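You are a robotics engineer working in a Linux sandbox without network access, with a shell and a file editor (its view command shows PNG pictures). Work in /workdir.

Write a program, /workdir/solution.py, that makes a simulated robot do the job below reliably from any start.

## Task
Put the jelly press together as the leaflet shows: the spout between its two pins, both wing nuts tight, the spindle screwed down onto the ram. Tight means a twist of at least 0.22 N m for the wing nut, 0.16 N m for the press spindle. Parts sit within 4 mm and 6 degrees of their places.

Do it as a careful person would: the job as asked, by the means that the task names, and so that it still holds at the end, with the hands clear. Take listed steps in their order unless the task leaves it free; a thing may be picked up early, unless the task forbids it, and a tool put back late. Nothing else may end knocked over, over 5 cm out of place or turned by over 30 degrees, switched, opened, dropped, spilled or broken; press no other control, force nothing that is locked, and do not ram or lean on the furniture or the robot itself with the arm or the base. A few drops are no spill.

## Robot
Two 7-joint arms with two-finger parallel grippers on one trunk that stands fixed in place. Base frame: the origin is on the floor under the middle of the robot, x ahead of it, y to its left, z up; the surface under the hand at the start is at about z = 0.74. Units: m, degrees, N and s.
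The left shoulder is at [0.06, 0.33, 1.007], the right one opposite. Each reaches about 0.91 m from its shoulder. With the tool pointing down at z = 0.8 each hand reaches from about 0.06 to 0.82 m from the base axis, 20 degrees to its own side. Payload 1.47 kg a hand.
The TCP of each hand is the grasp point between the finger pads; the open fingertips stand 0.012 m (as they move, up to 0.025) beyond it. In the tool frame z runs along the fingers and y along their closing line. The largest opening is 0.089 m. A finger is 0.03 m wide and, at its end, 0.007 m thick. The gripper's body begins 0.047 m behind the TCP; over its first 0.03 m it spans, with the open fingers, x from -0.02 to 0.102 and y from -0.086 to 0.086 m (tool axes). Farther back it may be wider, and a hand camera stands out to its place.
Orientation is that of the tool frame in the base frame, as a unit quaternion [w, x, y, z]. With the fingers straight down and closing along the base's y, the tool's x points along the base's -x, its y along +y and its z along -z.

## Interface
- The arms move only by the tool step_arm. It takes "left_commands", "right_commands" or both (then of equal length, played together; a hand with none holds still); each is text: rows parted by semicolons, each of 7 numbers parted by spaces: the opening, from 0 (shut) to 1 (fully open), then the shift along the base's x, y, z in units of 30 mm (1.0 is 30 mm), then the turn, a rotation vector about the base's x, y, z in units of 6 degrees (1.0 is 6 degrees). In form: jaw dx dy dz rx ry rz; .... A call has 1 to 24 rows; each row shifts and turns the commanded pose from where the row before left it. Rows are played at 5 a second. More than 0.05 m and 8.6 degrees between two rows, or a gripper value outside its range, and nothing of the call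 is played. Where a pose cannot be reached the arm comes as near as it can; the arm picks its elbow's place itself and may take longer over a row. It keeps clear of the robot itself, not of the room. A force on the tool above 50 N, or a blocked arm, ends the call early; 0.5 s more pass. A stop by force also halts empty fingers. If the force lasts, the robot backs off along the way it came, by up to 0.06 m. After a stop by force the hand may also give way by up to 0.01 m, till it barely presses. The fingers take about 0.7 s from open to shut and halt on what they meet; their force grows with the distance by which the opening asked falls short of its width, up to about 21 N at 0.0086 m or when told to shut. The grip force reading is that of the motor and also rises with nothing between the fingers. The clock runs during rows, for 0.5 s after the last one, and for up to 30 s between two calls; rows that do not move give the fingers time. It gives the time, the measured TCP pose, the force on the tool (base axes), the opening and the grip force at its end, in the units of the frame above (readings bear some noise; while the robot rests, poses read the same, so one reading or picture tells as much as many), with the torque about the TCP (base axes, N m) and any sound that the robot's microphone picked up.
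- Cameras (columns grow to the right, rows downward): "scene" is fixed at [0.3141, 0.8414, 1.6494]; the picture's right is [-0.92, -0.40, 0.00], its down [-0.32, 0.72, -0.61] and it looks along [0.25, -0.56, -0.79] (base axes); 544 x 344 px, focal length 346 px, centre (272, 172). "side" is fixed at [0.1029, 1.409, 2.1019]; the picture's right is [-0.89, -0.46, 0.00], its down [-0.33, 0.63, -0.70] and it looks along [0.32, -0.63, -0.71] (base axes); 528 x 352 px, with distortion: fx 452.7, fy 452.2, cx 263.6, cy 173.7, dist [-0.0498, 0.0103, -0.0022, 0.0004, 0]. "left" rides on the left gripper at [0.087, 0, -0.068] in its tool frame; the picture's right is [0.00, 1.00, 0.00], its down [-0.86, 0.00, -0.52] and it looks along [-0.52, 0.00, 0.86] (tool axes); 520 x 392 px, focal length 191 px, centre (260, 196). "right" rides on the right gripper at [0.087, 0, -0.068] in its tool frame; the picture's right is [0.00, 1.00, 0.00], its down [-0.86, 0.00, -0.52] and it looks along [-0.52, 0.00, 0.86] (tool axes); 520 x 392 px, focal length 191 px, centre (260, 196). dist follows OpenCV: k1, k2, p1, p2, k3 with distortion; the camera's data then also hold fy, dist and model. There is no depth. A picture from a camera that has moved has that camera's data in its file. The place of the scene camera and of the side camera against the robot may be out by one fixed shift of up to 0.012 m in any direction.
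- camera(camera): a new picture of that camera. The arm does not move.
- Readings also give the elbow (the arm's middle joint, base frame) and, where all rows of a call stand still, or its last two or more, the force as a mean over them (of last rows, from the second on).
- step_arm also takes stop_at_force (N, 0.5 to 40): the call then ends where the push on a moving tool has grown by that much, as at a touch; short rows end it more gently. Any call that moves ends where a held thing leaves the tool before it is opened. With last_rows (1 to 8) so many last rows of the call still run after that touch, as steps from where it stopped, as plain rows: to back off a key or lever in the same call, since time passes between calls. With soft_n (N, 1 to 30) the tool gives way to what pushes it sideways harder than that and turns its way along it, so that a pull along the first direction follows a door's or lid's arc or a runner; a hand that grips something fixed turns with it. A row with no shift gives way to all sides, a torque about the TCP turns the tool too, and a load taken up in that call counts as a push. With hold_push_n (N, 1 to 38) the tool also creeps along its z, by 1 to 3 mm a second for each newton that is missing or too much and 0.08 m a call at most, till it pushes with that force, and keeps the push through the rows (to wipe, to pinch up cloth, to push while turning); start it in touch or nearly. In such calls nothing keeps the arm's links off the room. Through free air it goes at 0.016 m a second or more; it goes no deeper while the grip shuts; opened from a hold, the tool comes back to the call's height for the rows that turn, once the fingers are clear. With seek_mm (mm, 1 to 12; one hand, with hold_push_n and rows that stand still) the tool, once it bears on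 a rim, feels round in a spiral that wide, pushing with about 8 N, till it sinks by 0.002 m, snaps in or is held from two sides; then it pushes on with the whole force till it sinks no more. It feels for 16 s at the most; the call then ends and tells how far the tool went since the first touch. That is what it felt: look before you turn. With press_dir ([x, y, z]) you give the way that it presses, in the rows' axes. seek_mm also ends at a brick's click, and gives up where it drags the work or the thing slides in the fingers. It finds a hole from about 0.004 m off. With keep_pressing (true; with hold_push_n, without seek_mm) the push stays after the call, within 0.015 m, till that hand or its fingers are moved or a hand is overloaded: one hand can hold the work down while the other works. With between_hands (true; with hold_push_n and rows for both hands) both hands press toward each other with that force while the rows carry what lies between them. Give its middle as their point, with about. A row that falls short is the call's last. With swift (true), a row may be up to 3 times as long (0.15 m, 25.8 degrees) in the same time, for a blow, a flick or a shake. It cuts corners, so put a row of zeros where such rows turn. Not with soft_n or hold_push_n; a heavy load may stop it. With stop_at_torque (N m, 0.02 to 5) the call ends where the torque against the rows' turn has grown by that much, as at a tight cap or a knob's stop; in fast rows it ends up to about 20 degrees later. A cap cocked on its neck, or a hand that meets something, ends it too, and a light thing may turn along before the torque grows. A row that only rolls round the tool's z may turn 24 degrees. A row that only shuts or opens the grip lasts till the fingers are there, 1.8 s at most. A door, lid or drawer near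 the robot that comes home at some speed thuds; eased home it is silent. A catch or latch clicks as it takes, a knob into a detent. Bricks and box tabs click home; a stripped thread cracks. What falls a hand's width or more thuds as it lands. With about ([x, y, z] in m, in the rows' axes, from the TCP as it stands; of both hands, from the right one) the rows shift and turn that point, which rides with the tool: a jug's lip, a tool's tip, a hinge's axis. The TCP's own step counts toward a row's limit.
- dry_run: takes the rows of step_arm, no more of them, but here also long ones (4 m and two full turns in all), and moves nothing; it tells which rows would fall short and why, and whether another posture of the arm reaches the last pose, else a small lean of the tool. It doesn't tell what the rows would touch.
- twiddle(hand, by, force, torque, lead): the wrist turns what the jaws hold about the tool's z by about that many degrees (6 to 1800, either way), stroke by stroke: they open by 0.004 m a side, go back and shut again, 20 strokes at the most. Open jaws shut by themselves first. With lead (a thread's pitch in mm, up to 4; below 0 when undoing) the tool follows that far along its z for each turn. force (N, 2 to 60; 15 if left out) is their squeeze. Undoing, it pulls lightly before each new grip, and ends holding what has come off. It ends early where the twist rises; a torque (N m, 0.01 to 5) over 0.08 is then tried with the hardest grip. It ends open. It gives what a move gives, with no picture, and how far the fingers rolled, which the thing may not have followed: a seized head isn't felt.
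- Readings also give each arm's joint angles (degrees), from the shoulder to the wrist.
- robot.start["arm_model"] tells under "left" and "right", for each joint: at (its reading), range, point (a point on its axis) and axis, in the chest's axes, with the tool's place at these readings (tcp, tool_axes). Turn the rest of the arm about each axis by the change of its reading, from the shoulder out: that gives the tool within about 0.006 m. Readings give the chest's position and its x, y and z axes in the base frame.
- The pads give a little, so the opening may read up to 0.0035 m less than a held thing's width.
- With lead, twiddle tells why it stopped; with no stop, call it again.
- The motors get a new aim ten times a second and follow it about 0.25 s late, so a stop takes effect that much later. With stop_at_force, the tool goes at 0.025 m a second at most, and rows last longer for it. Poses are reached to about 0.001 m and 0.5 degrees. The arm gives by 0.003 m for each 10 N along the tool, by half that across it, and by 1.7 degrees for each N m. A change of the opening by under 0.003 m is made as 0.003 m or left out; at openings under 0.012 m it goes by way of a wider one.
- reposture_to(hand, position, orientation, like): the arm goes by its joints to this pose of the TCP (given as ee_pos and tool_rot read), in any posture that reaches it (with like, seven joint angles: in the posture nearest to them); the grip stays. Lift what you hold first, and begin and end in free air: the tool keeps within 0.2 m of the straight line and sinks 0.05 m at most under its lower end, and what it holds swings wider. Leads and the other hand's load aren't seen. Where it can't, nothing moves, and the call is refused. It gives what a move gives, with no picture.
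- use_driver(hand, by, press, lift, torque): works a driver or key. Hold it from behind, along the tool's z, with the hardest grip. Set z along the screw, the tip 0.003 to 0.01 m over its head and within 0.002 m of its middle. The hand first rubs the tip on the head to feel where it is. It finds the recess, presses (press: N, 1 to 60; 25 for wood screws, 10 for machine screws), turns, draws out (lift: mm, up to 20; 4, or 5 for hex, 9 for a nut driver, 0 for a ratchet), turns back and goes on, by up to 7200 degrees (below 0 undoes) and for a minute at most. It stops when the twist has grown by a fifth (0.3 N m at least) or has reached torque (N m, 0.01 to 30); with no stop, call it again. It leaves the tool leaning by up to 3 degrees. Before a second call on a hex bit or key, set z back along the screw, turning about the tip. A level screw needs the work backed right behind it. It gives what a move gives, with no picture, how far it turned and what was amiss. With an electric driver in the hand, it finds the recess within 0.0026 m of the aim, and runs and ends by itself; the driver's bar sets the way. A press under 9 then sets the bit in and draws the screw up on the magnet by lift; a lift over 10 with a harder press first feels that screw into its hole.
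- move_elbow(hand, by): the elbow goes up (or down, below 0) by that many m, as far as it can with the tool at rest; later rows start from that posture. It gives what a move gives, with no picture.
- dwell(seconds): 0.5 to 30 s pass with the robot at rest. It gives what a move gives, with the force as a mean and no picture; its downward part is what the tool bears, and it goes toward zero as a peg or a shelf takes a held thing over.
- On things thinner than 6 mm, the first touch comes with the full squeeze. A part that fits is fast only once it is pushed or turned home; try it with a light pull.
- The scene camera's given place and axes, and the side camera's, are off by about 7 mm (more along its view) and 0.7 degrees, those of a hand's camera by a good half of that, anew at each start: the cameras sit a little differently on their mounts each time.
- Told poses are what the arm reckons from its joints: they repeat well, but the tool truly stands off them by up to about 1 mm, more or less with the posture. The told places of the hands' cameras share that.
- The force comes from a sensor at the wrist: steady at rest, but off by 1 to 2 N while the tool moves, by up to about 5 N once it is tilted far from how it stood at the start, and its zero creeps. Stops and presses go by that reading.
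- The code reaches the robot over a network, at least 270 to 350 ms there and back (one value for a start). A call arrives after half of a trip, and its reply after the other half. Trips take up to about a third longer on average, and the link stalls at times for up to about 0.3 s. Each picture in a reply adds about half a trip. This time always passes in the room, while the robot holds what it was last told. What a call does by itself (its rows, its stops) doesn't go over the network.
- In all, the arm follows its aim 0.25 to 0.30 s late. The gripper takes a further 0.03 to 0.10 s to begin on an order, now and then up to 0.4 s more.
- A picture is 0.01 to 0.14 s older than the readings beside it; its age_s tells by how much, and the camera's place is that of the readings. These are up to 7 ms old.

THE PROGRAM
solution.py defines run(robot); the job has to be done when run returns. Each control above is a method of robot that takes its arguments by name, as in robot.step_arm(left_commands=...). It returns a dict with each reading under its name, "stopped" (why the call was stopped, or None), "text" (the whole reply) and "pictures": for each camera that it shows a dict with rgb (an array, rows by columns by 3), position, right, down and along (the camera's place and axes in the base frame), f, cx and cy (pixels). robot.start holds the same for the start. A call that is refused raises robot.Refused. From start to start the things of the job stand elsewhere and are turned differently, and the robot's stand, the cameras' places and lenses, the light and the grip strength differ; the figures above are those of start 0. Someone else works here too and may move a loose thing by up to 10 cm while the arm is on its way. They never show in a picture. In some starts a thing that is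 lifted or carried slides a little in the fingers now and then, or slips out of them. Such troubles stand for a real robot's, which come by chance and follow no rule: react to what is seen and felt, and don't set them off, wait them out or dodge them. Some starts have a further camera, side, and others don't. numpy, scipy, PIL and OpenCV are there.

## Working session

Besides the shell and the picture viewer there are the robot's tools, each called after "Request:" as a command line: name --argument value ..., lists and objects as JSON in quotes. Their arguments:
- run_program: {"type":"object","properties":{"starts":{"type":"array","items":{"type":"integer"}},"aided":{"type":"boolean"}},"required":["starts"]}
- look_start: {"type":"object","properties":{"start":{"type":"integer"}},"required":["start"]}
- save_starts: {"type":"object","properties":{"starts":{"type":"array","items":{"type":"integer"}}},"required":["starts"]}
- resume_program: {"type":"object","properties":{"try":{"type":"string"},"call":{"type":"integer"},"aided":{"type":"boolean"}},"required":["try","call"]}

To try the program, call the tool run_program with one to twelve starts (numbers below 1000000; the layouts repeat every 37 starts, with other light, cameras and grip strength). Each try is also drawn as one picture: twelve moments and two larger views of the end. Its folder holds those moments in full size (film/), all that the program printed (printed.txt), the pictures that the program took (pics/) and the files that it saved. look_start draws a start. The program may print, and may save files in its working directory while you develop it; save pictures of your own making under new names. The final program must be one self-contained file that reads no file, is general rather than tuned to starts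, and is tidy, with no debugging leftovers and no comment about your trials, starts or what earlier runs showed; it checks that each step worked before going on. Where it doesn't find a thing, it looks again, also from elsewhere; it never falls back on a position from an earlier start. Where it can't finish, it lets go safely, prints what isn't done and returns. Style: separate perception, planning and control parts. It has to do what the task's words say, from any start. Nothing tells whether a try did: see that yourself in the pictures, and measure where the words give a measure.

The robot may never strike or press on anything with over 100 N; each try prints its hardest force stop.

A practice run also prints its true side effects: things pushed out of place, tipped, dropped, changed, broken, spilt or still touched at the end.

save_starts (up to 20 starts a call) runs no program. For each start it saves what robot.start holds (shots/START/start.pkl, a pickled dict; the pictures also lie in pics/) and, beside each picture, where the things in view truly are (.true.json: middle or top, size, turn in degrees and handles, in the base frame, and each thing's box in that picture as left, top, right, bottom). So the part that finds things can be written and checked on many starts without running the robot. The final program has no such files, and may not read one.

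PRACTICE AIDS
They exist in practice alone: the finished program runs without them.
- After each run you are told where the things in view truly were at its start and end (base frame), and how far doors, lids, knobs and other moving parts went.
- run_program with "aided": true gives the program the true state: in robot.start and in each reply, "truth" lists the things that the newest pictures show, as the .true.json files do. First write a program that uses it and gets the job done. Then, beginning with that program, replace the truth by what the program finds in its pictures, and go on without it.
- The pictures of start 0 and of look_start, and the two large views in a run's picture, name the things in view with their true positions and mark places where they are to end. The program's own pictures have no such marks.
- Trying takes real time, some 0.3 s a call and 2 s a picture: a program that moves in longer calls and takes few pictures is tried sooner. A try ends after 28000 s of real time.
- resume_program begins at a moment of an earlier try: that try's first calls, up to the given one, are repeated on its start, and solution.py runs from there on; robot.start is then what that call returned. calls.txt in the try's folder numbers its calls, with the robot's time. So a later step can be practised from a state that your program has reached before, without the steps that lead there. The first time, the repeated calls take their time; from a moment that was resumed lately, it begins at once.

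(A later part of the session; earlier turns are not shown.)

```bash
cd /workdir && wc -l src/*.py && cat build.sh devtail.py
```

```text
   227 src/a_geometry.py
   165 src/b_parts.py
   341 src/c_fit.py
    74 src/d_map.py
   312 src/e_search.py
   133 src/e_world.py
   191 src/f_route.py
   302 src/g_grips.py
    54 src/g_views.py
   120 src/h_arm.py
   264 src/i_hands.py
    96 src/j_job.py
  2279 total
#!/bin/bash
# build.sh [run call] ; EXP=file adds an experiment
cd /workdir; cat src/*.py devtail.py > solution.py
if [ -n "$1" ]; then echo "RESUME=('$1',$2)" >> solution.py; else echo "RESUME=None" >> solution.py; fi
[ -n "$EXP" ] && cat $EXP >> solution.py
python -m pyflakes solution.py 2>/dev/null | grep -v "redefinition\|imported but" | head; python -m py_compile solution.py


import os, pickle, time
np.set_printoptions(precision=3, suppress=True, linewidth=200)
_log = open("log.txt", "w"); _calls = [0]; _t0 = time.process_time()
def note(*a):
    _log.write("[%d %.0fs] " % (_calls[0], time.process_time() - _t0) + " ".join("%.3f" % x if isinstance(x, float) else str(x) for x in a).replace("np.float64", "").replace("array", "") + "\n"); _log.flush()

class Spy:
    def __init__(self, robot, start=None): self._r = robot; self.start = start or robot.start; self.Refused = robot.Refused
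    def __getattr__(self, n):
        f = getattr(self._r, n)
        def g(**k):
            flush(); _calls[0] += 1
            try: r = f(**k)
            except Exception as e:
                note("   !", n, repr(e)[:300]); _calls[0] -= 1; raise
            if n != "camera":
                h = k.get("hand") or ("left" if "left_commands" in k else "right")
                o = {a: b for a, b in k.items() if "commands" not in a and a != "hand"}
                rows = np.array([x.split() for x in k.get(h + "_commands", "0 0 0 0 0 0 0").split(";")], float)
                extra = [l for l in r["text"].split("\n") if "sound" in l.lower() or n != "step_arm" and ":" not in l]
                note("   .", h[0], n if n != "step_arm" else "%dx%s" % (len(rows), (rows.sum(0)[1:] * [30, 30, 30, 6, 6, 6]).round(1)), o or "", "p", (np.array(r[h + "_ee_pos"]) * 1e3).round(1), "F", r[h + "_contact_force"], "T", r[h + "_ft_torque"], "w%.1f g%.0f" % (r[h + "_grip_width"] * 1e3, r[h + "_grasp_force"]), r["stopped"] or "", extra or "")
                self.last = {a: b for a, b in r.items() if a != "pictures"}; self.last_call = _calls[0]
            if n == "camera": self.truth = r.get("truth")
            return r
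        return g

def checkpoint(job, label):
    spy = job.arms["left"].robot
    st = dict(start={**{k: v for k, v in spy.start.items() if k != "pictures"}, **spy.last}, outline=job.world.outline, parked=set(job.parked),
              things=[(t.kind, t.pose, t.fitted, t.shape.solids if t.kind == "clutter" else None) for t in job.world.things],
              arms={h: (a.lens.error, a.jaw) for h, a in job.arms.items()}, bias={h: a.bias for h, a in job.arms.items()},
              held={h: (job.world.things.index(a.held), a.load.pose) for h, a in job.arms.items() if a.held})
    pickle.dump(st, open("ck_%d.pkl" % _calls[0], "wb")); note("CHECKPOINT", label)

def restore(robot, run, call):
    st = pickle.load(open("/workdir/runs/%s/ck_%d.pkl" % (run, call), "rb")); _calls[0] = call
    spy = Spy(robot, st["start"]); spy.last = st["start"]
    job = Job(spy); job.world.outline = st["outline"]; job.parked = st["parked"]
    for k, p, f, s in st["things"]:
        t = Thing(k, p, Shape(s, 6 * MM) if s else None); t.fitted = f; job.world.things.append(t)
    for h, (e, j) in st["arms"].items(): job.arms[h].lens.error, job.arms[h].jaw = e, j
    for h, b in st.get("bias", {}).items(): job.arms[h].bias = b; job.arms[h].read(st["start"])
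    for h, (i, p) in st.get("held", {}).items(): a = job.arms[h]; a.held = job.world.things[i]; a.load = Load(a.held.shape, p)
    return job

_look = Arm.look
_pending = []
def flush():
    for n, d, w in _pending:
        d["after"] = [(t.kind, t.pose) for t in w.things if t.kind != "clutter"]; pickle.dump(d, open("v_%d.pkl" % n, "wb"))
    _pending.clear()
def look(self):
    v = _look(self); w = self.dev_world
    tr = getattr(self.robot, "truth", None)
    if tr and self.held:
        t = self.held; tr = tr["things"] if isinstance(tr, dict) else tr
        c = [x for x in tr if t.kind in x["name"].split()[-1]]
        if c:
            x = min(c, key=lambda x: norm(np.array(x["centre"]) - t.middle))
            note("      truth-belief(tool axes)", t.kind, ((np.array(x["centre"]) - t.middle) @ self.tool[:3, :3] / MM).round(1), "tilt", x["tilt"], round(tilt_of(t.pose) / DEG, 1))
    _pending.append((_calls[0], dict(hand=self.hand, opening=self.opening, lens=self.lens.error, told=v.told, focal=v.focal, centre=v.centre, png=cv2.imencode('.png', (v.rgb[..., ::-1] * 255).round().astype(np.uint8))[1],
                     things=[(t.kind, t.pose) for t in w.things if t.kind != "clutter"]), w))
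    return v
Arm.look = look
_init = Job.__init__
def init(self, robot):
    _init(self, robot)
    for a in self.arms.values(): a.dev_world = self.world
Job.__init__ = init
_run = run
def run(robot):
    try:
        if "experiment" in globals(): return experiment(robot)
        if RESUME: return restore(robot, *RESUME).finish()
        _run(Spy(robot))
    finally: flush()
```

```bash
cd /workdir && cat src/a_geometry.py src/b_parts.py
```

```text
"""Assemble the jelly press in the order of its leaflet.

The file has five parts: geometry (poses and part models), perception (finding the parts in
pictures), planning (reach, clearance, choice of grips), control (arm motions and touches) and
the job itself. Lengths are in metres and angles in radians unless a name says otherwise.
"""
import copy
import heapq
import itertools
from collections import namedtuple
from functools import cached_property, lru_cache

import cv2
import numpy as np
from scipy import ndimage, sparse
from scipy.linalg import block_diag
from scipy.spatial import ConvexHull, cKDTree

# =============================================================================================
# Geometry
# =============================================================================================

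MM = 0.001
DEG = np.pi / 180
TABLE = 0.74
X, Y, Z = np.eye(3)
HANDS = ("left", "right")


def norm(v):
    return np.linalg.norm(v, axis=-1)


def unit(v):
    v = np.asarray(v, float)
    return v / np.maximum(norm(v), 1e-12)[..., None]


def wrap(angle, period=2 * np.pi):
    return (angle + period / 2) % period - period / 2


def heading(angle):
    return np.array([np.cos(angle), np.sin(angle), 0.0])


def azimuth(v):
    return np.arctan2(v[1], v[0])


def turn(vector):
    """The pose that turns by a rotation vector."""
    pose = np.eye(4)
    pose[:3, :3] = cv2.Rodrigues(np.asarray(vector, float))[0]
    return pose


def turn_vector(pose):
    r = pose[:3, :3]
    axis = np.array([r[2, 1] - r[1, 2], r[0, 2] - r[2, 0], r[1, 0] - r[0, 1]]) / 2
    sine, cosine = norm(axis), (np.trace(r) - 1) / 2
    if sine < 1e-3 and cosine < 0:
        return cv2.Rodrigues(np.ascontiguousarray(r))[0].ravel()
    return axis * (np.arctan2(sine, cosine) / sine if sine > 1e-9 else 1.0)


def shift(x=0.0, y=0.0, z=0.0):
    pose = np.eye(4)
    pose[:3, 3] = x, y, z
    return pose


def place(x, y, z, yaw=0.0):
    return shift(x, y, z) @ turn(Z * yaw)


def inverse(pose):
    out = np.eye(4)
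    out[:3, :3] = pose[:3, :3].T
    out[:3, 3] = -pose[:3, :3].T @ pose[:3, 3]
    return out


def carry(pose, points):
    return np.asarray(points) @ pose[:3, :3].T + pose[:3, 3]


def origin(pose):
    return pose[:3, 3]


def yaw_of(pose):
    return azimuth(pose[:3, 0])


def tilt_of(pose):
    return np.arccos(np.clip(pose[2, 2], -1, 1))


def turned_about(point, vector):
    """The motion that turns by a rotation vector about a point."""
    return shift(*point) @ turn(vector) @ shift(*-np.asarray(point))


def apart(first, second):
    """The distance and the angle between two poses."""
    return norm(origin(first) - origin(second)), norm(turn_vector(inverse(first) @ second))


def raised(pose, height):
    return shift(z=height) @ pose


def polygon(apothem, sides, first_side=0.0):
    angles = first_side + (np.arange(sides) - 0.5) * 2 * np.pi / sides
    return apothem / np.cos(np.pi / sides) * np.c_[np.cos(angles), np.sin(angles)]


def prism(outline, low, high):
    """Corners of an upright prism; this and the next three helpers take millimetres."""
    return MM * np.array([(x, y, z) for z in (low, high) for x, y in outline], float)


def box(xs, ys, zs):
    return MM * np.array(list(itertools.product(xs, ys, zs)), float)


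def lathe(*profile, sides=24, at=(0, 0)):
    """Corners of a round body given as (radius, height) pairs."""
    rim = polygon(2 / (1 + 1 / np.cos(np.pi / sides)), sides)
    return MM * np.array([(*(r * p + at), z) for r, z in profile for p in rim])


def wall(inner, outer, low, high):
    """The convex pieces of a wall between two closed outlines."""
    return [prism([inner[i - 1], inner[i], outer[i], outer[i - 1]], low, high)
            for i in range(len(inner))]


def repeated(solids, count):
    return [carry(turn(Z * 2 * np.pi * i / count), s) for i in range(count) for s in solids]


Edges = namedtuple("Edges", "points along first second sharp")
Faces = namedtuple("Faces", "points normals")


class Shape:
    """A rigid body made of convex solids, with points sampled on its edges and faces."""

    def __init__(self, solids, spacing=4 * MM):
        self.solids, self.spacing = solids, spacing
        self.corners = np.vstack(solids)
        self.low, self.high = self.corners.min(0), self.corners.max(0)
        self.middle = (self.low + self.high) / 2
        self.radius = norm(self.corners - self.middle).max()
        self.hulls = [ConvexHull(s) for s in solids]
        planes = [np.unique(h.equations.round(6), axis=0) for h in self.hulls]
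        self.planes = np.vstack(planes)
        self.first_plane = np.cumsum([0] + [len(p) for p in planes[:-1]])

    @cached_property
    def edges(self):
        rows = []
        for hull in self.hulls:
            for i, neighbours in enumerate(hull.neighbors):
                for j in neighbours[neighbours > i]:
                    first, second = hull.equations[[i, j], :3]
                    if first @ second > 0.9995:
                        continue
                    a, b = hull.points[np.intersect1d(hull.simplices[i], hull.simplices[j])]
                    count = max(1, round(norm(b - a) / self.spacing))
                    rows += [(a + (b - a) * (k + 0.5) / count, unit(b - a), first, second)
                             for k in range(count)]
        points, along, first, second = np.array(rows).transpose(1, 0, 2)
        around = [np.cos(a) * unit(first + second) + np.sin(a) * unit(first - second)
                  for a in np.linspace(0.1, 6.4, 12, endpoint=False)]
        buried = sum(self.distance(points + 0.3 * MM * way) < 0 for way in around)
        own = sum((np.sum(way * first, 1) < 0) & (np.sum(way * second, 1) < 0) for way in around)
        real = (buried <= own) | (buried < 5) | ((buried > 7) & (buried < 11))
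        sharp = np.sum(first * second, 1) < 0.78
        return Edges(*(column[real] for column in (points, along, first, second, sharp)))

    @cached_property
    def faces(self):
        corners = np.vstack([h.points[h.simplices] for h in self.hulls])
        normals = np.vstack([h.equations[:, :3] for h in self.hulls])
        area = norm(np.cross(corners[:, 1] - corners[:, 0], corners[:, 2] - corners[:, 0])) / 2
        count = int(area.sum() / (1.25 * self.spacing) ** 2) + 1
        face = np.searchsorted(np.cumsum(area), (np.arange(count) + 0.5) * area.sum() / count)
        chance = np.random.default_rng(0)
        points = np.einsum("ni,nij->nj", chance.dirichlet(np.ones(3), count), corners[face])
        outer = chance.permutation(
            np.flatnonzero(self.distance(points + 0.3 * MM * normals[face]) > 0))
        return Faces(points[outer], normals[face][outer])

    @cached_property
    def cloud(self):
        return np.vstack([self.faces.points, self.edges.points, self.corners])

    def distance(self, points):
        """A lower bound of each point's distance from the body; negative inside it."""
        heights = points @ self.planes[:, :3].T + self.planes[:, 3]
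        return np.maximum.reduceat(heights, self.first_plane, axis=1).min(1)

    def gap(self, points, enough):
        """The least distance of any of the points, or enough if all are farther."""
        near = points[np.all((points > self.low - enough) & (points < self.high + enough), 1)]
        return min(enough, self.distance(near).min()) if len(near) else enough

    def entry(self, starts, ends, grow=-0.3 * MM):
        """The share of each way, from start to end, after which it enters the body; else 1."""
        planes = self.planes.astype(np.float32)
        start = (starts @ planes[:, :3].T + planes[:, 3] - grow).astype(np.float32)
        rate = (ends - starts).astype(np.float32) @ planes[:, :3].T
        crossing = -start / np.where(np.abs(rate) < 1e-9, 1e-9, rate)
        enter = np.maximum.reduceat(np.where(rate <= -1e-9, crossing, 0), self.first_plane, axis=1)
        leave = np.minimum.reduceat(np.where(rate > -1e-9, crossing, 1), self.first_plane, axis=1)
        return np.where(np.maximum(enter, 0) < np.minimum(leave, 1), enter, 1).min(1).clip(0)

    def outline(self, eye):
        """Indices of the edge points that show as lines from the eye."""
        edges = self.edges
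        sight = eye - edges.points
        first, second = (np.sum(n * sight, 1) > 0 for n in (edges.first, edges.second))
        index = np.flatnonzero((first != second) | (first & edges.sharp))
        return index[self.entry(eye, edges.points[index]) == 1]


# Part models. Each has its origin in the middle of its foot, and z up as it is assembled.

POST = 112 * MM           # from the stand's middle to each post, along its x
PLATE = 32 * MM           # height of the stand's plate
POST_TOP = 160 * MM       # height of the shoulders that bear the yoke
STUD_TOP = 190 * MM
SOCKET = 56 * MM          # from the ring's middle to each socket's middle
NINTH = 40 * DEG


def bored(inner, outer, low, high, at=(0, 0), sides=12):
    return wall(polygon(inner, sides) + at, polygon(outer, sides) + at, low, high)


def stand_solids():
    ear = [(x, y * side) for x, y in ((90, 24), (122, 24), (132, 20), (136, 10))
           for side in (1, -1)]
    half = [prism(ear, 20, 32), lathe((7.5, 32), (7.5, 160), at=(112, 0), sides=16),
            lathe((3.8, 160), (3.8, 190), at=(112, 0), sides=12)]
    half += [lathe((3, 32), (3, 38.5), (1.2, 43), at=at, sides=10)
             for at in ((24.2, -95.4), (62.5, 74))]
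    return [lathe((104, 20), (104, 32), sides=40)] + half + [s * (-1, 1, 1) for s in half]


def pan_solids():
    def arc(radius):
        gap = np.arcsin(15.7 / radius)
        return radius * np.array([heading(a)[:2] for a in np.linspace(gap, 2 * np.pi - gap, 35)])

    spout = [np.vstack([box((86.6, 92), ys, (4, 19.6)), box((122,), ys, (4, 8))])
             for ys in ((15.7, 18.8), (-15.7, -18.8))]
    floor = [prism(arc(92.1), 0, 4), box((80, 122), (-18.8, 18.8), (0, 4))]
    boss = np.vstack([prism(polygon(43.3, 9), 4, 9), prism(polygon(40.3, 9), 12, 12)])
    return wall(arc(88), arc(92.1), 4, 19.4)[1:] + spout + floor + [boss]


def ring_solids():
    slope = np.tan(NINTH / 2)

    def band(inner, outer, height):
        return prism([(r, r * slope * side) for r in (inner, outer) for side in (1, -1)], 0, height)

    webs = [prism([(r, side * y) for r in (49.8, 62.2) for y in (15.75, r * slope)], 4, 18)
            for side in (1, -1)]
    return repeated([band(44, 49.8, 18), band(49.8, 62.2, 4), band(62.2, 68, 18)] + webs, 9)


def stave_solids():
    return [box((-15.3, 15.3), (-5.9, 5.9), (0, 77.3)),
            np.vstack([box((-13.5, 13.5), (-3, 3), (77.3, 93)),
                       box((-11.8, 11.8), (-1.3, 1.3), (95.4,))])]


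def yoke_solids():
    def edge(*xs):
        return [(x, np.interp(x, (20, 128), (17.4, 10.7))) for x in xs]

    def across(*xs):
        return prism([(x, y * side) for x, y in edge(*xs) for side in (1, -1)], 0, 16)

    half = [across(8, 20, 106), across(118, 127.5), box((-8, 8), (8, 17.4), (0, 16))]
    half += [prism([(x, y * side) for x, w in edge(106, 118) for y in (6, w)], 0, 16)
             for side in (1, -1)]
    return repeated(half + bored(4.9, 8.6, 0, 16, (112, 0)), 2) + bored(6, 13.3, 0, 22, sides=16)


def nut_solids():
    rings = ((3.7, 0), (3.7, 12.2), (9, 0), (7.2, 12.2))
    hub = [MM * np.array([(*polygon(r, 12)[j], z) for r, z in rings for j in (i - 1, i)])
           for i in range(12)]
    wing = [(r, y, z) for r, z in ((6.4, 2.2), (20.6, 9.2), (22.5, 20.8), (14.2, 22.2), (6, 11))
            for y in (-1.7, 1.7)]
    return hub + repeated([MM * np.array(wing)], 2)


def spindle_solids():
    lobe = [(0, 0), (18.3, -10.6), (25.9, -3.1), (25.9, 3.1), (18.3, 10.6)]
    return [lathe((5.8, 0), (5.8, 60), sides=12)] + repeated([prism(lobe, 60, 74.6)], 6)


def rack_solids():
    xs = (-70, -57, -43, -7, 7, 43, 57, 70)
    ys = (-75, -62.6, -29.4, -16.6, 16.6, 29.4, 62.6, 75)
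    bars = [box(xs[i:i + 2], (-75, 75), (0, 22)) for i in (0, 2, 4, 6)]
    webs = [box(xs[i:i + 2], ys[j:j + 2], (0, 22)) for i in (1, 3, 5) for j in (0, 2, 4, 6)]
    return bars + webs + [box((-69, 69), (-74, 74), (0, 8))]


def board_solids():
    block = [box((70, 88.5), (-25, 25), (8, 35)), box((101.5, 120), (-25, 25), (8, 35)),
             box((88.5, 101.5), (6.5, 25), (8, 35)), box((88.5, 101.5), (-25, -6.5), (8, 35)),
             box((88.5, 101.5), (-6.5, 6.5), (8, 11))]
    return block + [box((-125, 125), (-35.8, 35.8), (0, 8)), box((-4.7, 59.7), (-3.7, 3.7), (8, 16))]


SHAPES = {
    "stand": Shape(stand_solids()),
    "pan": Shape(pan_solids()),
    "ring": Shape(ring_solids(), 3 * MM),
    "stave": Shape(stave_solids(), 2.5 * MM),
    "hoop": Shape(wall(polygon(60, 9), polygon(64.3, 9), 0, 15.8), 3 * MM),
    "ram": Shape([lathe((47.5, 0), (47.5, 15.2), sides=32), lathe((15.6, 15.2), (15.6, 95.8))]),
    "yoke": Shape(yoke_solids(), 3 * MM),
    "washer": Shape(bored(4, 10.9, 0, 3.6, sides=16), 1.5 * MM),
    "nut": Shape(nut_solids(), 1.5 * MM),
    "spindle": Shape(spindle_solids(), 2.5 * MM),
    "rack": Shape(rack_solids()),
    "board": Shape(board_solids()),
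}

# The gripper, in the tool frame.

WIDEST = 0.089
DOWN = np.diag([-1.0, 1.0, -1.0, 1.0])


def finger_length(opening):
    """How far the fingertips stand beyond the TCP."""
    return np.sqrt(0.055 ** 2 - (opening / 2 - 0.009) ** 2) - 0.0299


@lru_cache(maxsize=None)
def gripper_shape(millimetres):
    pad, tip = millimetres / 2, finger_length(millimetres * MM) / MM
    finger = [box((-15, 15), (pad, pad + 7), (tip - 8, tip)),
              box((-15, 15), (pad, pad + 12.5), (tip - 46, tip - 7)),
              MM * np.array([(x, pad + y, tip - z) for x in (-14, 14) for y, z in
                             ((4, 40), (13, 40), (26, 52), (42, 60), (42, 70), (4, 66))]),
              MM * np.array([(x, y, z) for x in (-14, 14) for y, z in
                             ((pad + 3, tip - 46), (12, -76), (50, -85), (pad + 42, tip - 68))])]
    body = [np.vstack([box((-22, 27), (-52, 52), (-46,)), box((-26, 32), (-54, 54), (-66,))]),
            np.vstack([box((-26, 32), (-54, 54), (-66,)), box((-38, 38), (-54, 54), (-150,))]),
            lathe((41, -250), (41, -150), sides=12), box((-59, -30), (-17, 17), (-124, -79)),
            box((72, 110), (-16, 16), (-101, -63)),
            np.vstack([box((30, 40), (-9, 9), (-135, -105)), box((80,), (-9, 9), (-100, -75))])]
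    return Shape(finger + [s * (1, -1, 1) for s in finger] + body)


def gripper(opening):
    return gripper_shape(round(opening / MM))


def open_fingertips():
    """The ends of the open fingers, as closely as they show in a picture."""
    pad, tip = WIDEST / 2 / MM + 0.3, finger_length(WIDEST) / MM
    finger = np.vstack([box((-14.7, 14.7), (pad, pad + thickness), (tip - back,))
                        for back, thickness in ((1.3, 7), (40, 9.2))])
    return Shape([finger, finger * (1, -1, 1)], 2 * MM)


def tool_pose(point, yaw, lean=np.zeros(3)):
    """A tool that points down with its camera facing yaw, then leans by a rotation vector."""
    return shift(*point) @ turn(lean) @ turn(Z * yaw) @ DOWN


def yaw_and_lean(tool):
    axis = np.cross(-Z, tool[:3, 2])
    lean = unit(axis) * np.arctan2(norm(axis), -tool[2, 2])
    return azimuth(-(turn(-lean) @ tool)[:3, 0]), lean


def lean_of(tools):
    return np.arccos(np.clip(-tools[..., 2, 2], -1, 1))
```

```bash
cd /workdir && cat src/g_grips.py
```

```text
# =============================================================================================
# Planning: grips, seats and transfers
# =============================================================================================

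# Where a part can be pinched: a point between the pads, the closing line, the part's width there,
# how far below the point the fingers reach, and whether the pads meet only a small spot.
Pinch = namedtuple("Pinch", "point axis width depth price spot")
# The tool's pose in the part's frame once it holds it, and as the fingers begin to close.
Grip = namedtuple("Grip", "pose closing width price")
Take = namedtuple("Take", "hand thing grip opening")


def pinches(point, axis, width, depth, price=0.0, degrees=(0,), spot=False):
    return [Pinch(carry(turn(Z * angle * DEG), MM * np.array(point)),
                  carry(turn(Z * angle * DEG), axis), width * MM, depth * MM, price, spot)
            for angle in degrees]


LEANS = np.radians([0, 10, -10, 20, -20, 35, -35, 45, -45, 55, -55])
SIDES, ROUND_ABOUT = range(0, 360, 40), range(0, 180, 15)
PINCHES = {
    "pan": pinches((89.4, 0, 13), X, 6, 8.8, 0, range(40, 321, 20)),
    "ring": (pinches((56, 0, 13), X, 24, 11, 0, SIDES)
             + pinches((56, 0, 13), X, 24, 3.5, 0.2, SIDES)),
    "stave": (pinches((0, 0, 66), Y, 11.8, 11) + pinches((0, 0, 66), X, 30.6, 5, 0.05)
              + pinches((0, 0, 87), Y, 6, 8, 0.2) + pinches((0, 0, 87), X, 27, 8, 0.2)
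              + pinches((0, 0, 48), Y, 11.8, 11, 0.1) + pinches((0, 0, 48), X, 30.6, 5, 0.1)),
    "hoop": (pinches((62.2, 0, 12), X, 4.4, 10, 0, SIDES)
             + pinches((62.2, 0, 12), X, 4.4, 3.5, 0.2, SIDES)),
    "ram": (pinches((0, 0, 80), X, 31.2, 14, 0, ROUND_ABOUT)
            + pinches((0, 0, 88), X, 31.2, 14, 0.2, ROUND_ABOUT)),
    "yoke": pinches((0, 0, 8), Y, 34.8, 7),
    "washer": (pinches((0, 0, 2), X, 21.8, 4, 0, ROUND_ABOUT, spot=True)
               + pinches((0, 0, 2), X, 21.8, 1.3, 0.2, ROUND_ABOUT, spot=True)),
    "nut": (pinches((0, 0, 17), Y, 3.4, 4) + pinches((0, 0, 18.5), X, 44.6, 5.3, 0.3, spot=True)
            + pinches((0, 0, 18.5), X, 44.6, 3.8, 0.6, spot=True)
            + pinches((0, 0, 11), Z, 22.2, 5, 0.2) + pinches((0, 0, 11), Z, 22.2, 2, 0.4)
            + pinches((0, 0, 6), Z, 12.2, -2.5, 0.6) + pinches((0, 0, 9), X, 43, 2, 0.8)),
    "spindle": (pinches((0, 0, 67.3), Y, 48, 8, 0, (0, 60, 120))
                + pinches((0, 0, 67.3), X, 51.8, 12, 0.2, (0, 60, 120))
                + pinches((0, 0, 67.3), Z, 14.6, -8, 0.2)),
}


def grips(kind, pose):
    """The grips on a part in a pose, from above or leaning about the closing line.

    Where that line slopes, the tool either slopes with it or stays level and lets the pads turn
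    the part into line.
    """
    found, back = [], inverse(pose)
    for pinch in PINCHES[kind]:
        point, axis = carry(pose, pinch.point), pose[:3, :3] @ pinch.axis
        slope = np.arcsin(np.clip(axis[2], -1, 1))
        if abs(slope) > 55 * DEG:
            continue
        down = unit(axis[2] * axis - Z)
        aside = np.cross(axis, down)
        for lean, flip in itertools.product(LEANS, (1, -1)):
            along, rise = np.cos(lean) * down + np.sin(lean) * aside, 0.015 * abs(np.sin(lean))
            offset = rise
            if pinch.spot:
                offset = 0.015 * np.cos(lean) - 1.2 * pinch.depth * np.tan(45 * DEG - abs(lean))
            tip = point + (pinch.depth - rise) * down + np.sign(lean) * offset * aside
            tool = shift(*tip - finger_length(pinch.width) * along)
            tool[:3, :3] = np.c_[np.cross(flip * axis, along), flip * axis, along]
            if abs(slope) < 27 * DEG:
                found.append(Grip(back @ tool, back @ tool, pinch.width, pinch.price))
            if abs(slope) > 4 * DEG:
                level = turned_about(point, aside * slope) @ tool
                found.append(Grip(back @ tool, back @ level, pinch.width, pinch.price + abs(slope)))
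    return found


# How a part goes in: on what it sits, and where; its height over its seat when it may first
# touch, and when it is let go; how far it is turned so that its thread takes.
Fitting = namedtuple("Fitting", "base spots entry release twist", defaults=(0, 0))
FITTINGS = {
    "pan": Fitting("stand", [place(0, 0, PLATE, -90 * DEG)], 11 * MM),
    "ring": Fitting("pan", [shift(z=4 * MM)], 8 * MM),
    "stave": Fitting("ring", [turn(Z * NINTH * k) @ place(SOCKET, 0, 4 * MM, 90 * DEG)
                              for k in range(9)], 14 * MM),
    "hoop": Fitting("ring", [shift(z=81.5 * MM)], 18 * MM, 10.5 * MM),
    "ram": Fitting("ring", [shift(z=18 * MM)], 81.3 * MM),
    "yoke": Fitting("stand", [shift(z=POST_TOP)], 30 * MM),
    "washer": Fitting("stand", [shift(x, 0, POST_TOP + 16 * MM) for x in (POST, -POST)],
                      14 * MM, 3 * MM),
    "nut": Fitting("washer", [shift(z=11 * MM)], 3 * MM, twist=45 * DEG),
    "spindle": Fitting("yoke", [shift(z=19 * MM)], 3 * MM, twist=45 * DEG),
}

# How a threaded part is driven home: its pitch and its most turns; the height on it at which the
# fingertips work and their opening as they drive and as they go back; the angle of a stroke, and
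# how much of it is play; the twist, in N m, that it is given.
Thread = namedtuple("Thread", "pitch turns height drive back stroke play twist")
THREADS = {
    "nut": Thread(1.25 * MM, 8, 8 * MM, 23 * MM, 55 * MM, 190 * DEG, 10 * DEG, 0.38),
    "spindle": Thread(5 * MM, 7, 58 * MM, 0, 60 * MM, 240 * DEG, 0, 0.3),
}


class Seat(namedtuple("Seat", "base local entry release twist", defaults=(0, 0, 0))):
    """A place for a part, in the frame of the thing that takes it, or on the table."""

    @property
    def pose(self):
        return self.base.pose @ self.local if self.base else self.local


def seats_for(world, kind):
    """All places for the parts of a kind."""
    base, spots, *fitting = FITTINGS[kind]
    return [Seat(thing, spot, *fitting) for thing in world.every(base) for spot in spots]


def driving_pose(chain, point, yaw):
    """The tool's pose with its fingertips round a point, leaning no more than the reach asks."""
    outward = np.cross(-Z, unit((point - chain.shoulder) * (1, 1, 0)))
    for lean in np.arange(0, 25) * DEG:
        tool = tool_pose(point + 0.008 * Z, yaw, outward * lean) @ shift(z=-0.017)
        if chain.stretch(tool) < LONGEST_ARM - 2 * MM:
            return tool
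    return None


def cheapest(options, extra):
    """Go through (least cost, option) pairs by their full cost, finding extra costs as needed."""
    waiting = []
    for count, (least, option) in enumerate(sorted(options, key=lambda pair: pair[0])):
        while waiting and waiting[0][0] <= least:
            yield heapq.heappop(waiting)[2]
        cost = least + extra(*option)
        if cost < np.inf:
            heapq.heappush(waiting, (cost, count, option))
    yield from (option for *_, option in sorted(waiting))


def crowding(gap):
    return np.inf if gap < 0.6 * MM else max(0.0, 1 - gap / (6 * MM)) ** 2


def column_gap(room, tool, opening, height=0.06):
    """The clearance of a hand that comes straight down to a pose."""
    gap = lowest(tool, opening) - TABLE + 5.3 * MM
    if gap < 5.3 * MM:
        return 0
    for lift in np.arange(0, height + MM, 0.015):
        gap = min(gap, room.gap(gripper(opening), raised(tool, lift), 6 * MM))
        if gap < 0:
            break
    return gap


def approach(room, thing, grip):
    """The opening with which to come down on a thing, and the cost of how close that is."""
    tool, options = thing.pose @ grip.closing, []
    if gripper(grip.width + 3 * MM).gap(carry(inverse(grip.pose), thing.shape.cloud), MM) < 0:
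        return 0, np.inf
    for margin in (11 * MM, 7 * MM, 4 * MM):
        opening = max(grip.width + 2 * margin, 0.013)
        cost = crowding(column_gap(room, tool, opening)) + 2 * crowding(margin - MM)
        cost += 9 * (column_gap(Room(thing.cloud), raised(tool, MM), opening, 0.02) < 0.6 * MM)
        options.append((cost, -opening))
        if cost == 0:
            break
    cost, opening = min(options)
    sight = np.linspace(origin(raised(tool, 0.03) @ CAMERA_ON_TOOL), thing.middle, 30)[:-4]
    hidden = room.tree.query(sight, distance_upper_bound=6 * MM)[0].min() < np.inf
    return -opening, cost + 0.3 * hidden if cost < 9 else np.inf


def parting(width):
    """The opening with which a part is let go."""
    return max(width + 7 * MM, 0.013)


def put_efforts(chain, grip, goals, seat, most_lean):
    """How awkward it is to bring a gripped part to each of some poses, fitted like a seat."""
    efforts = chain.effort(shift(z=seat.entry + 5 * MM) @ goals @ grip.pose)
    if seat.twist:
        efforts = np.maximum(efforts, chain.effort(goals @ turn(-Z * seat.twist) @ grip.pose))
    return np.where(lean_of(goals @ grip.pose) < most_lean, efforts, np.inf)


def put_crowding(room, grip, seat):
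    tool = raised(seat.pose, seat.release) @ grip.pose
    return crowding(column_gap(room, tool, parting(grip.width)))


class Planner:
    """Chooses the hand, the grip and the place for each move of a part."""

    def __init__(self, world, chains):
        self.world, self.chains = world, chains

    def room(self, *without, balls=()):
        clouds = [thing.cloud for thing in self.world.besides(*without)]
        return Room(np.vstack([np.zeros((0, 3))] + clouds), balls)

    def next_seat(self, kind):
        """The next place for a part of a kind, in each of the turns that it may have there.

        Places at the end of the arms' reach come first, then those that are close to a post.
        """
        def urgency(seat):
            tool = tool_pose(origin(seat.pose) + 0.1 * Z, 0)
            stretch = min(chain.stretch(tool) for chain in self.chains.values())
            return max(stretch, LONGEST_ARM), abs(carry(inverse(stand.pose), origin(seat.pose))[0])

        (stand,), taken = self.world.every("stand"), self.world.fitted(kind)
        seat = max((seat for seat in seats_for(self.world, kind) if all(
            norm((origin(seat.pose) - origin(other.pose))[:2]) > 0.015 for other in taken)),
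            key=urgency)
        turns = 24 if seat.twist else KINDS[kind].symmetry or 12
        return [seat._replace(local=seat.local @ turn(Z * 2 * np.pi * k / turns))
                for k in range(turns)]

    def transfers(self, things, seats, most_lean, prices=0):
        """Takes, each with a seat, by which a thing gets to one of the seats; the best first."""
        if not seats:
            return
        rooms = {thing: self.room(thing) for thing in things}
        goals, options = np.array([seat.pose for seat in seats]), []
        for thing in things:
            ways = prices + 0.3 * norm(goals[:, :3, 3] - origin(thing.pose))
            for grip, (hand, chain) in itertools.product(grips(thing.kind, thing.pose),
                                                         self.chains.items()):
                pick = chain.effort(thing.pose @ grip.closing) + grip.price
                if pick < np.inf:
                    costs = pick + ways + put_efforts(chain, grip, goals, seats[0], most_lean)
                    options += [(costs[i], (hand, thing, grip, seats[i]))
                                for i in np.argsort(costs)[:6] if costs[i] < np.inf]
        approaches = {}

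        def extra(hand, thing, grip, seat):
            if id(grip) not in approaches:
                approaches[id(grip)] = approach(rooms[thing], thing, grip)
            cost = approaches[id(grip)][1]
            return cost + put_crowding(rooms[thing], grip, seat) if cost < np.inf else cost

        for hand, thing, grip, seat in cheapest(options, extra):
            yield Take(hand, thing, grip, approaches[id(grip)][0]), seat

    def direct(self, kind, most_lean):
        """Transfers of a loose part of a kind straight to its seat."""
        things = [thing for thing in self.world.loose(kind)
                  if kind == "spindle" or tilt_of(thing.pose) < 30 * DEG]
        return self.transfers(things, self.next_seat(kind), most_lean)

    def relays(self, thing, most_lean):
        """Transfers of a part to a place on the table from which it can go on to its seat."""
        kind, shape, room = thing.kind, thing.shape, self.room(thing)
        rest, finals, onward = resting(shape, KINDS[kind].rests[0]), self.next_seat(kind), []
        goals = np.array([seat.pose for seat in finals])
        for grip, chain in itertools.product(grips(kind, rest), self.chains.values()):
            efforts = put_efforts(chain, grip, goals, finals[0], most_lean)
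            costs = (efforts[i] + put_crowding(room, grip, finals[i])
                     for i in np.argsort(efforts)[:6] if efforts[i] < np.inf)
            onward.append((grip, chain, next((cost for cost in costs if cost < np.inf), np.inf)))
        places, prices = self.waiting_places(thing, rest, onward)
        tilts = np.radians((0, 12, -12, 24, -24) if kind == "nut" and lying(thing) else (0,))
        rests = [resting(shape, X * tilt) if tilt else rest for tilt in tilts]
        seats = [Seat(None, pose @ rest) for pose in places for rest in rests]
        yield from self.transfers([thing], seats, np.pi, (prices[:, None] + abs(tilts)).ravel())

    def detours(self, thing):
        """Transfers of a lying part to a place where it lies free and can be stood up."""
        seats, prices = [], []
        for vector in KINDS[thing.kind].rests[1:]:
            rest = resting(thing.shape, vector)
            onward = [(grip, chain, lean_of(grip.pose)) for grip in grips(thing.kind, rest)
                      if lean_of(grip.pose) < 70 * DEG for chain in self.chains.values()]
            places, more = self.waiting_places(thing, rest, onward)
            seats += [Seat(None, pose @ rest) for pose in places]
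            prices += list(more)
        return self.transfers([thing], seats, np.pi, np.array(prices))

    def waiting_places(self, thing, rest, onward):
        """Free places at which a part at rest can be taken by a grip that goes on, with costs."""
        places, prices = self.free_places(thing, rest)
        best = np.full(len(places), np.inf)
        for grip, chain, cost in onward:
            if cost < np.inf and approach(Room([]), Thing(thing.kind, raised(rest, TABLE)), grip)[1] < np.inf:
                best = np.minimum(best, chain.effort(places @ rest @ grip.pose) + grip.price + cost)
        return places[best < np.inf], (prices + best)[best < np.inf]

    def free_places(self, thing, rest):
        """Poses on the table with room for a part, and the cost of how crowded each is."""
        outline = self.world.outline
        cells = grid(outline.min(0), outline.max(0), 0.025).reshape(-1, 3)
        extent = norm(carry(rest, thing.shape.corners)[:, :2]).max()
        points = np.vstack([other.cloud for other in self.world.besides(thing)])
        gaps = cKDTree(points[:, :2]).query(cells[:, :2])[0] - extent
        edge = depth_inside(outline, cells) - extent
        reach = np.max([norm(cells - chain.shoulder) for chain in self.chains.values()], 0)
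        prices = 8 * np.maximum(0.07 - gaps, 0) + 8 * np.maximum(0.07 - edge, 0)
        usable = np.flatnonzero((gaps > 0.015) & (edge > 0.02) & (reach < 1.15))
        angles = np.arange(0, 360, 20) * DEG
        places = [place(*cells[i], angle) for i in usable for angle in angles]
        return np.reshape(places, (-1, 4, 4)), np.repeat(prices[usable], len(angles))
```

```bash
cd /workdir && cat src/j_job.py
```

```text
# =============================================================================================
# The job
# =============================================================================================

ORDER = ("pan", "ring", "stave", "hoop", "ram", "yoke", "washer", "nut", "spindle")


class Job(Hands):
    def begin(self, start):
        views = [View(start["pictures"][hand], arm.lens, arm.opening)
                 for hand, arm in self.arms.items()]
        for arm in self.arms.values():
            arm.move(raised(arm.tool, max(SURVEY_HEIGHT - arm.tool[2, 3], 0)))
        self.world.chart(self.survey(views), [arm.lens for arm in self.arms.values()])

    def look_round(self, point, kinds, height=TABLE + 0.24, count=3, radius=0.15):
        region = grown(point[:2], radius)
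        self.world.take_stock(self.tour(views_round(self.chains, point, height, count)), region, kinds)

    def fit_one(self, kind):
        for _ in range(8):
            checkpoint(self, kind)
            try:
                if self.try_fit(kind):
                    return
            except Lost as lost:
                note("LOST", lost)
                self.world.things.remove(lost.thing)
                self.look_round(lost.thing.middle, (kind,))
        raise Trouble(f"the {kind} is not fitted")

    def plan(self, kind):
        """The next move that brings a part of a kind to its seat, or nearer to it; or None."""
        loose = self.world.loose(kind)
        for most_lean in np.radians([58] if kind == "spindle" else [3, 22]):
            for transfers in [self.planner.direct(kind, most_lean),
                              *(self.planner.relays(thing, most_lean) for thing in loose)]:
                plan = self.choose(transfers)
                if plan:
                    return plan
        for thing in loose:
            plan = self.choose(self.planner.detours(thing))
            if plan:
                return plan
        return None

    def try_fit(self, kind):
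        for most_lean in np.radians([58] if kind == "spindle" else [3, 22]):
            plan = self.choose(self.planner.direct(kind, most_lean))
            if plan:
                take, seat = plan
                arm = self.take(take)
                self.put(arm, seat)
                thing = take.thing
                thing.pose = raised(thing.pose, seat.pose[2, 3] - thing.pose[2, 3])
                if seat.twist:
                    thing.pose = place(*origin(thing.pose), yaw_of(thing.pose))
                    thing.fitted = True
                    checkpoint(self, "started")
                    note("TIGHT", self.tighten(thing), thing.pose[2, 3])
                    return True
                ok = self.world.confirm(thing, arm.look(), LOOSE * 0.2)
                note("SEATED", kind, ok, carry(inverse(seat.pose), origin(thing.pose)) / MM, turn_vector(inverse(seat.pose) @ thing.pose) / DEG)
                thing.pose = seat.pose if kind in ('stave', 'washer') else place(*origin(thing.pose)[:2], seat.pose[2, 3], yaw_of(thing.pose))
                thing.fitted = True
                return True
            for thing in self.world.loose(kind):
                plan = self.choose(self.planner.relays(thing, most_lean))
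                if plan:
                    take, seat = plan
                    note("RELAY to", origin(seat.pose), yaw_of(seat.pose) / DEG, tilt_of(seat.pose) / DEG)
                    self.put(self.take(take), seat)
                    thing.pose = (place(*thing.middle[:2], TABLE, yaw_of(thing.pose))
                                  @ resting(thing.shape, KINDS[kind].rests[0]))
                    return False
        raise Trouble(f"no way to move the {kind}")

    def finish(self):
        try:
            for kind in ORDER[:7]:
                while len(self.world.fitted(kind)) < KINDS[kind].count:
                    self.fit_one(kind)
            board = self.world.every("board")[0]
            self.look_round(carry(board.pose, (-0.07, 0, 0)), ("nut",), TABLE + 0.1, 4, 0.1)
            checkpoint(self, "end")
        except Trouble as trouble:
            print("Not done:", trouble)
            note("TROUBLE", trouble)


def run(robot):
    job = Job(robot)
    job.begin(robot.start)
    job.finish()
```

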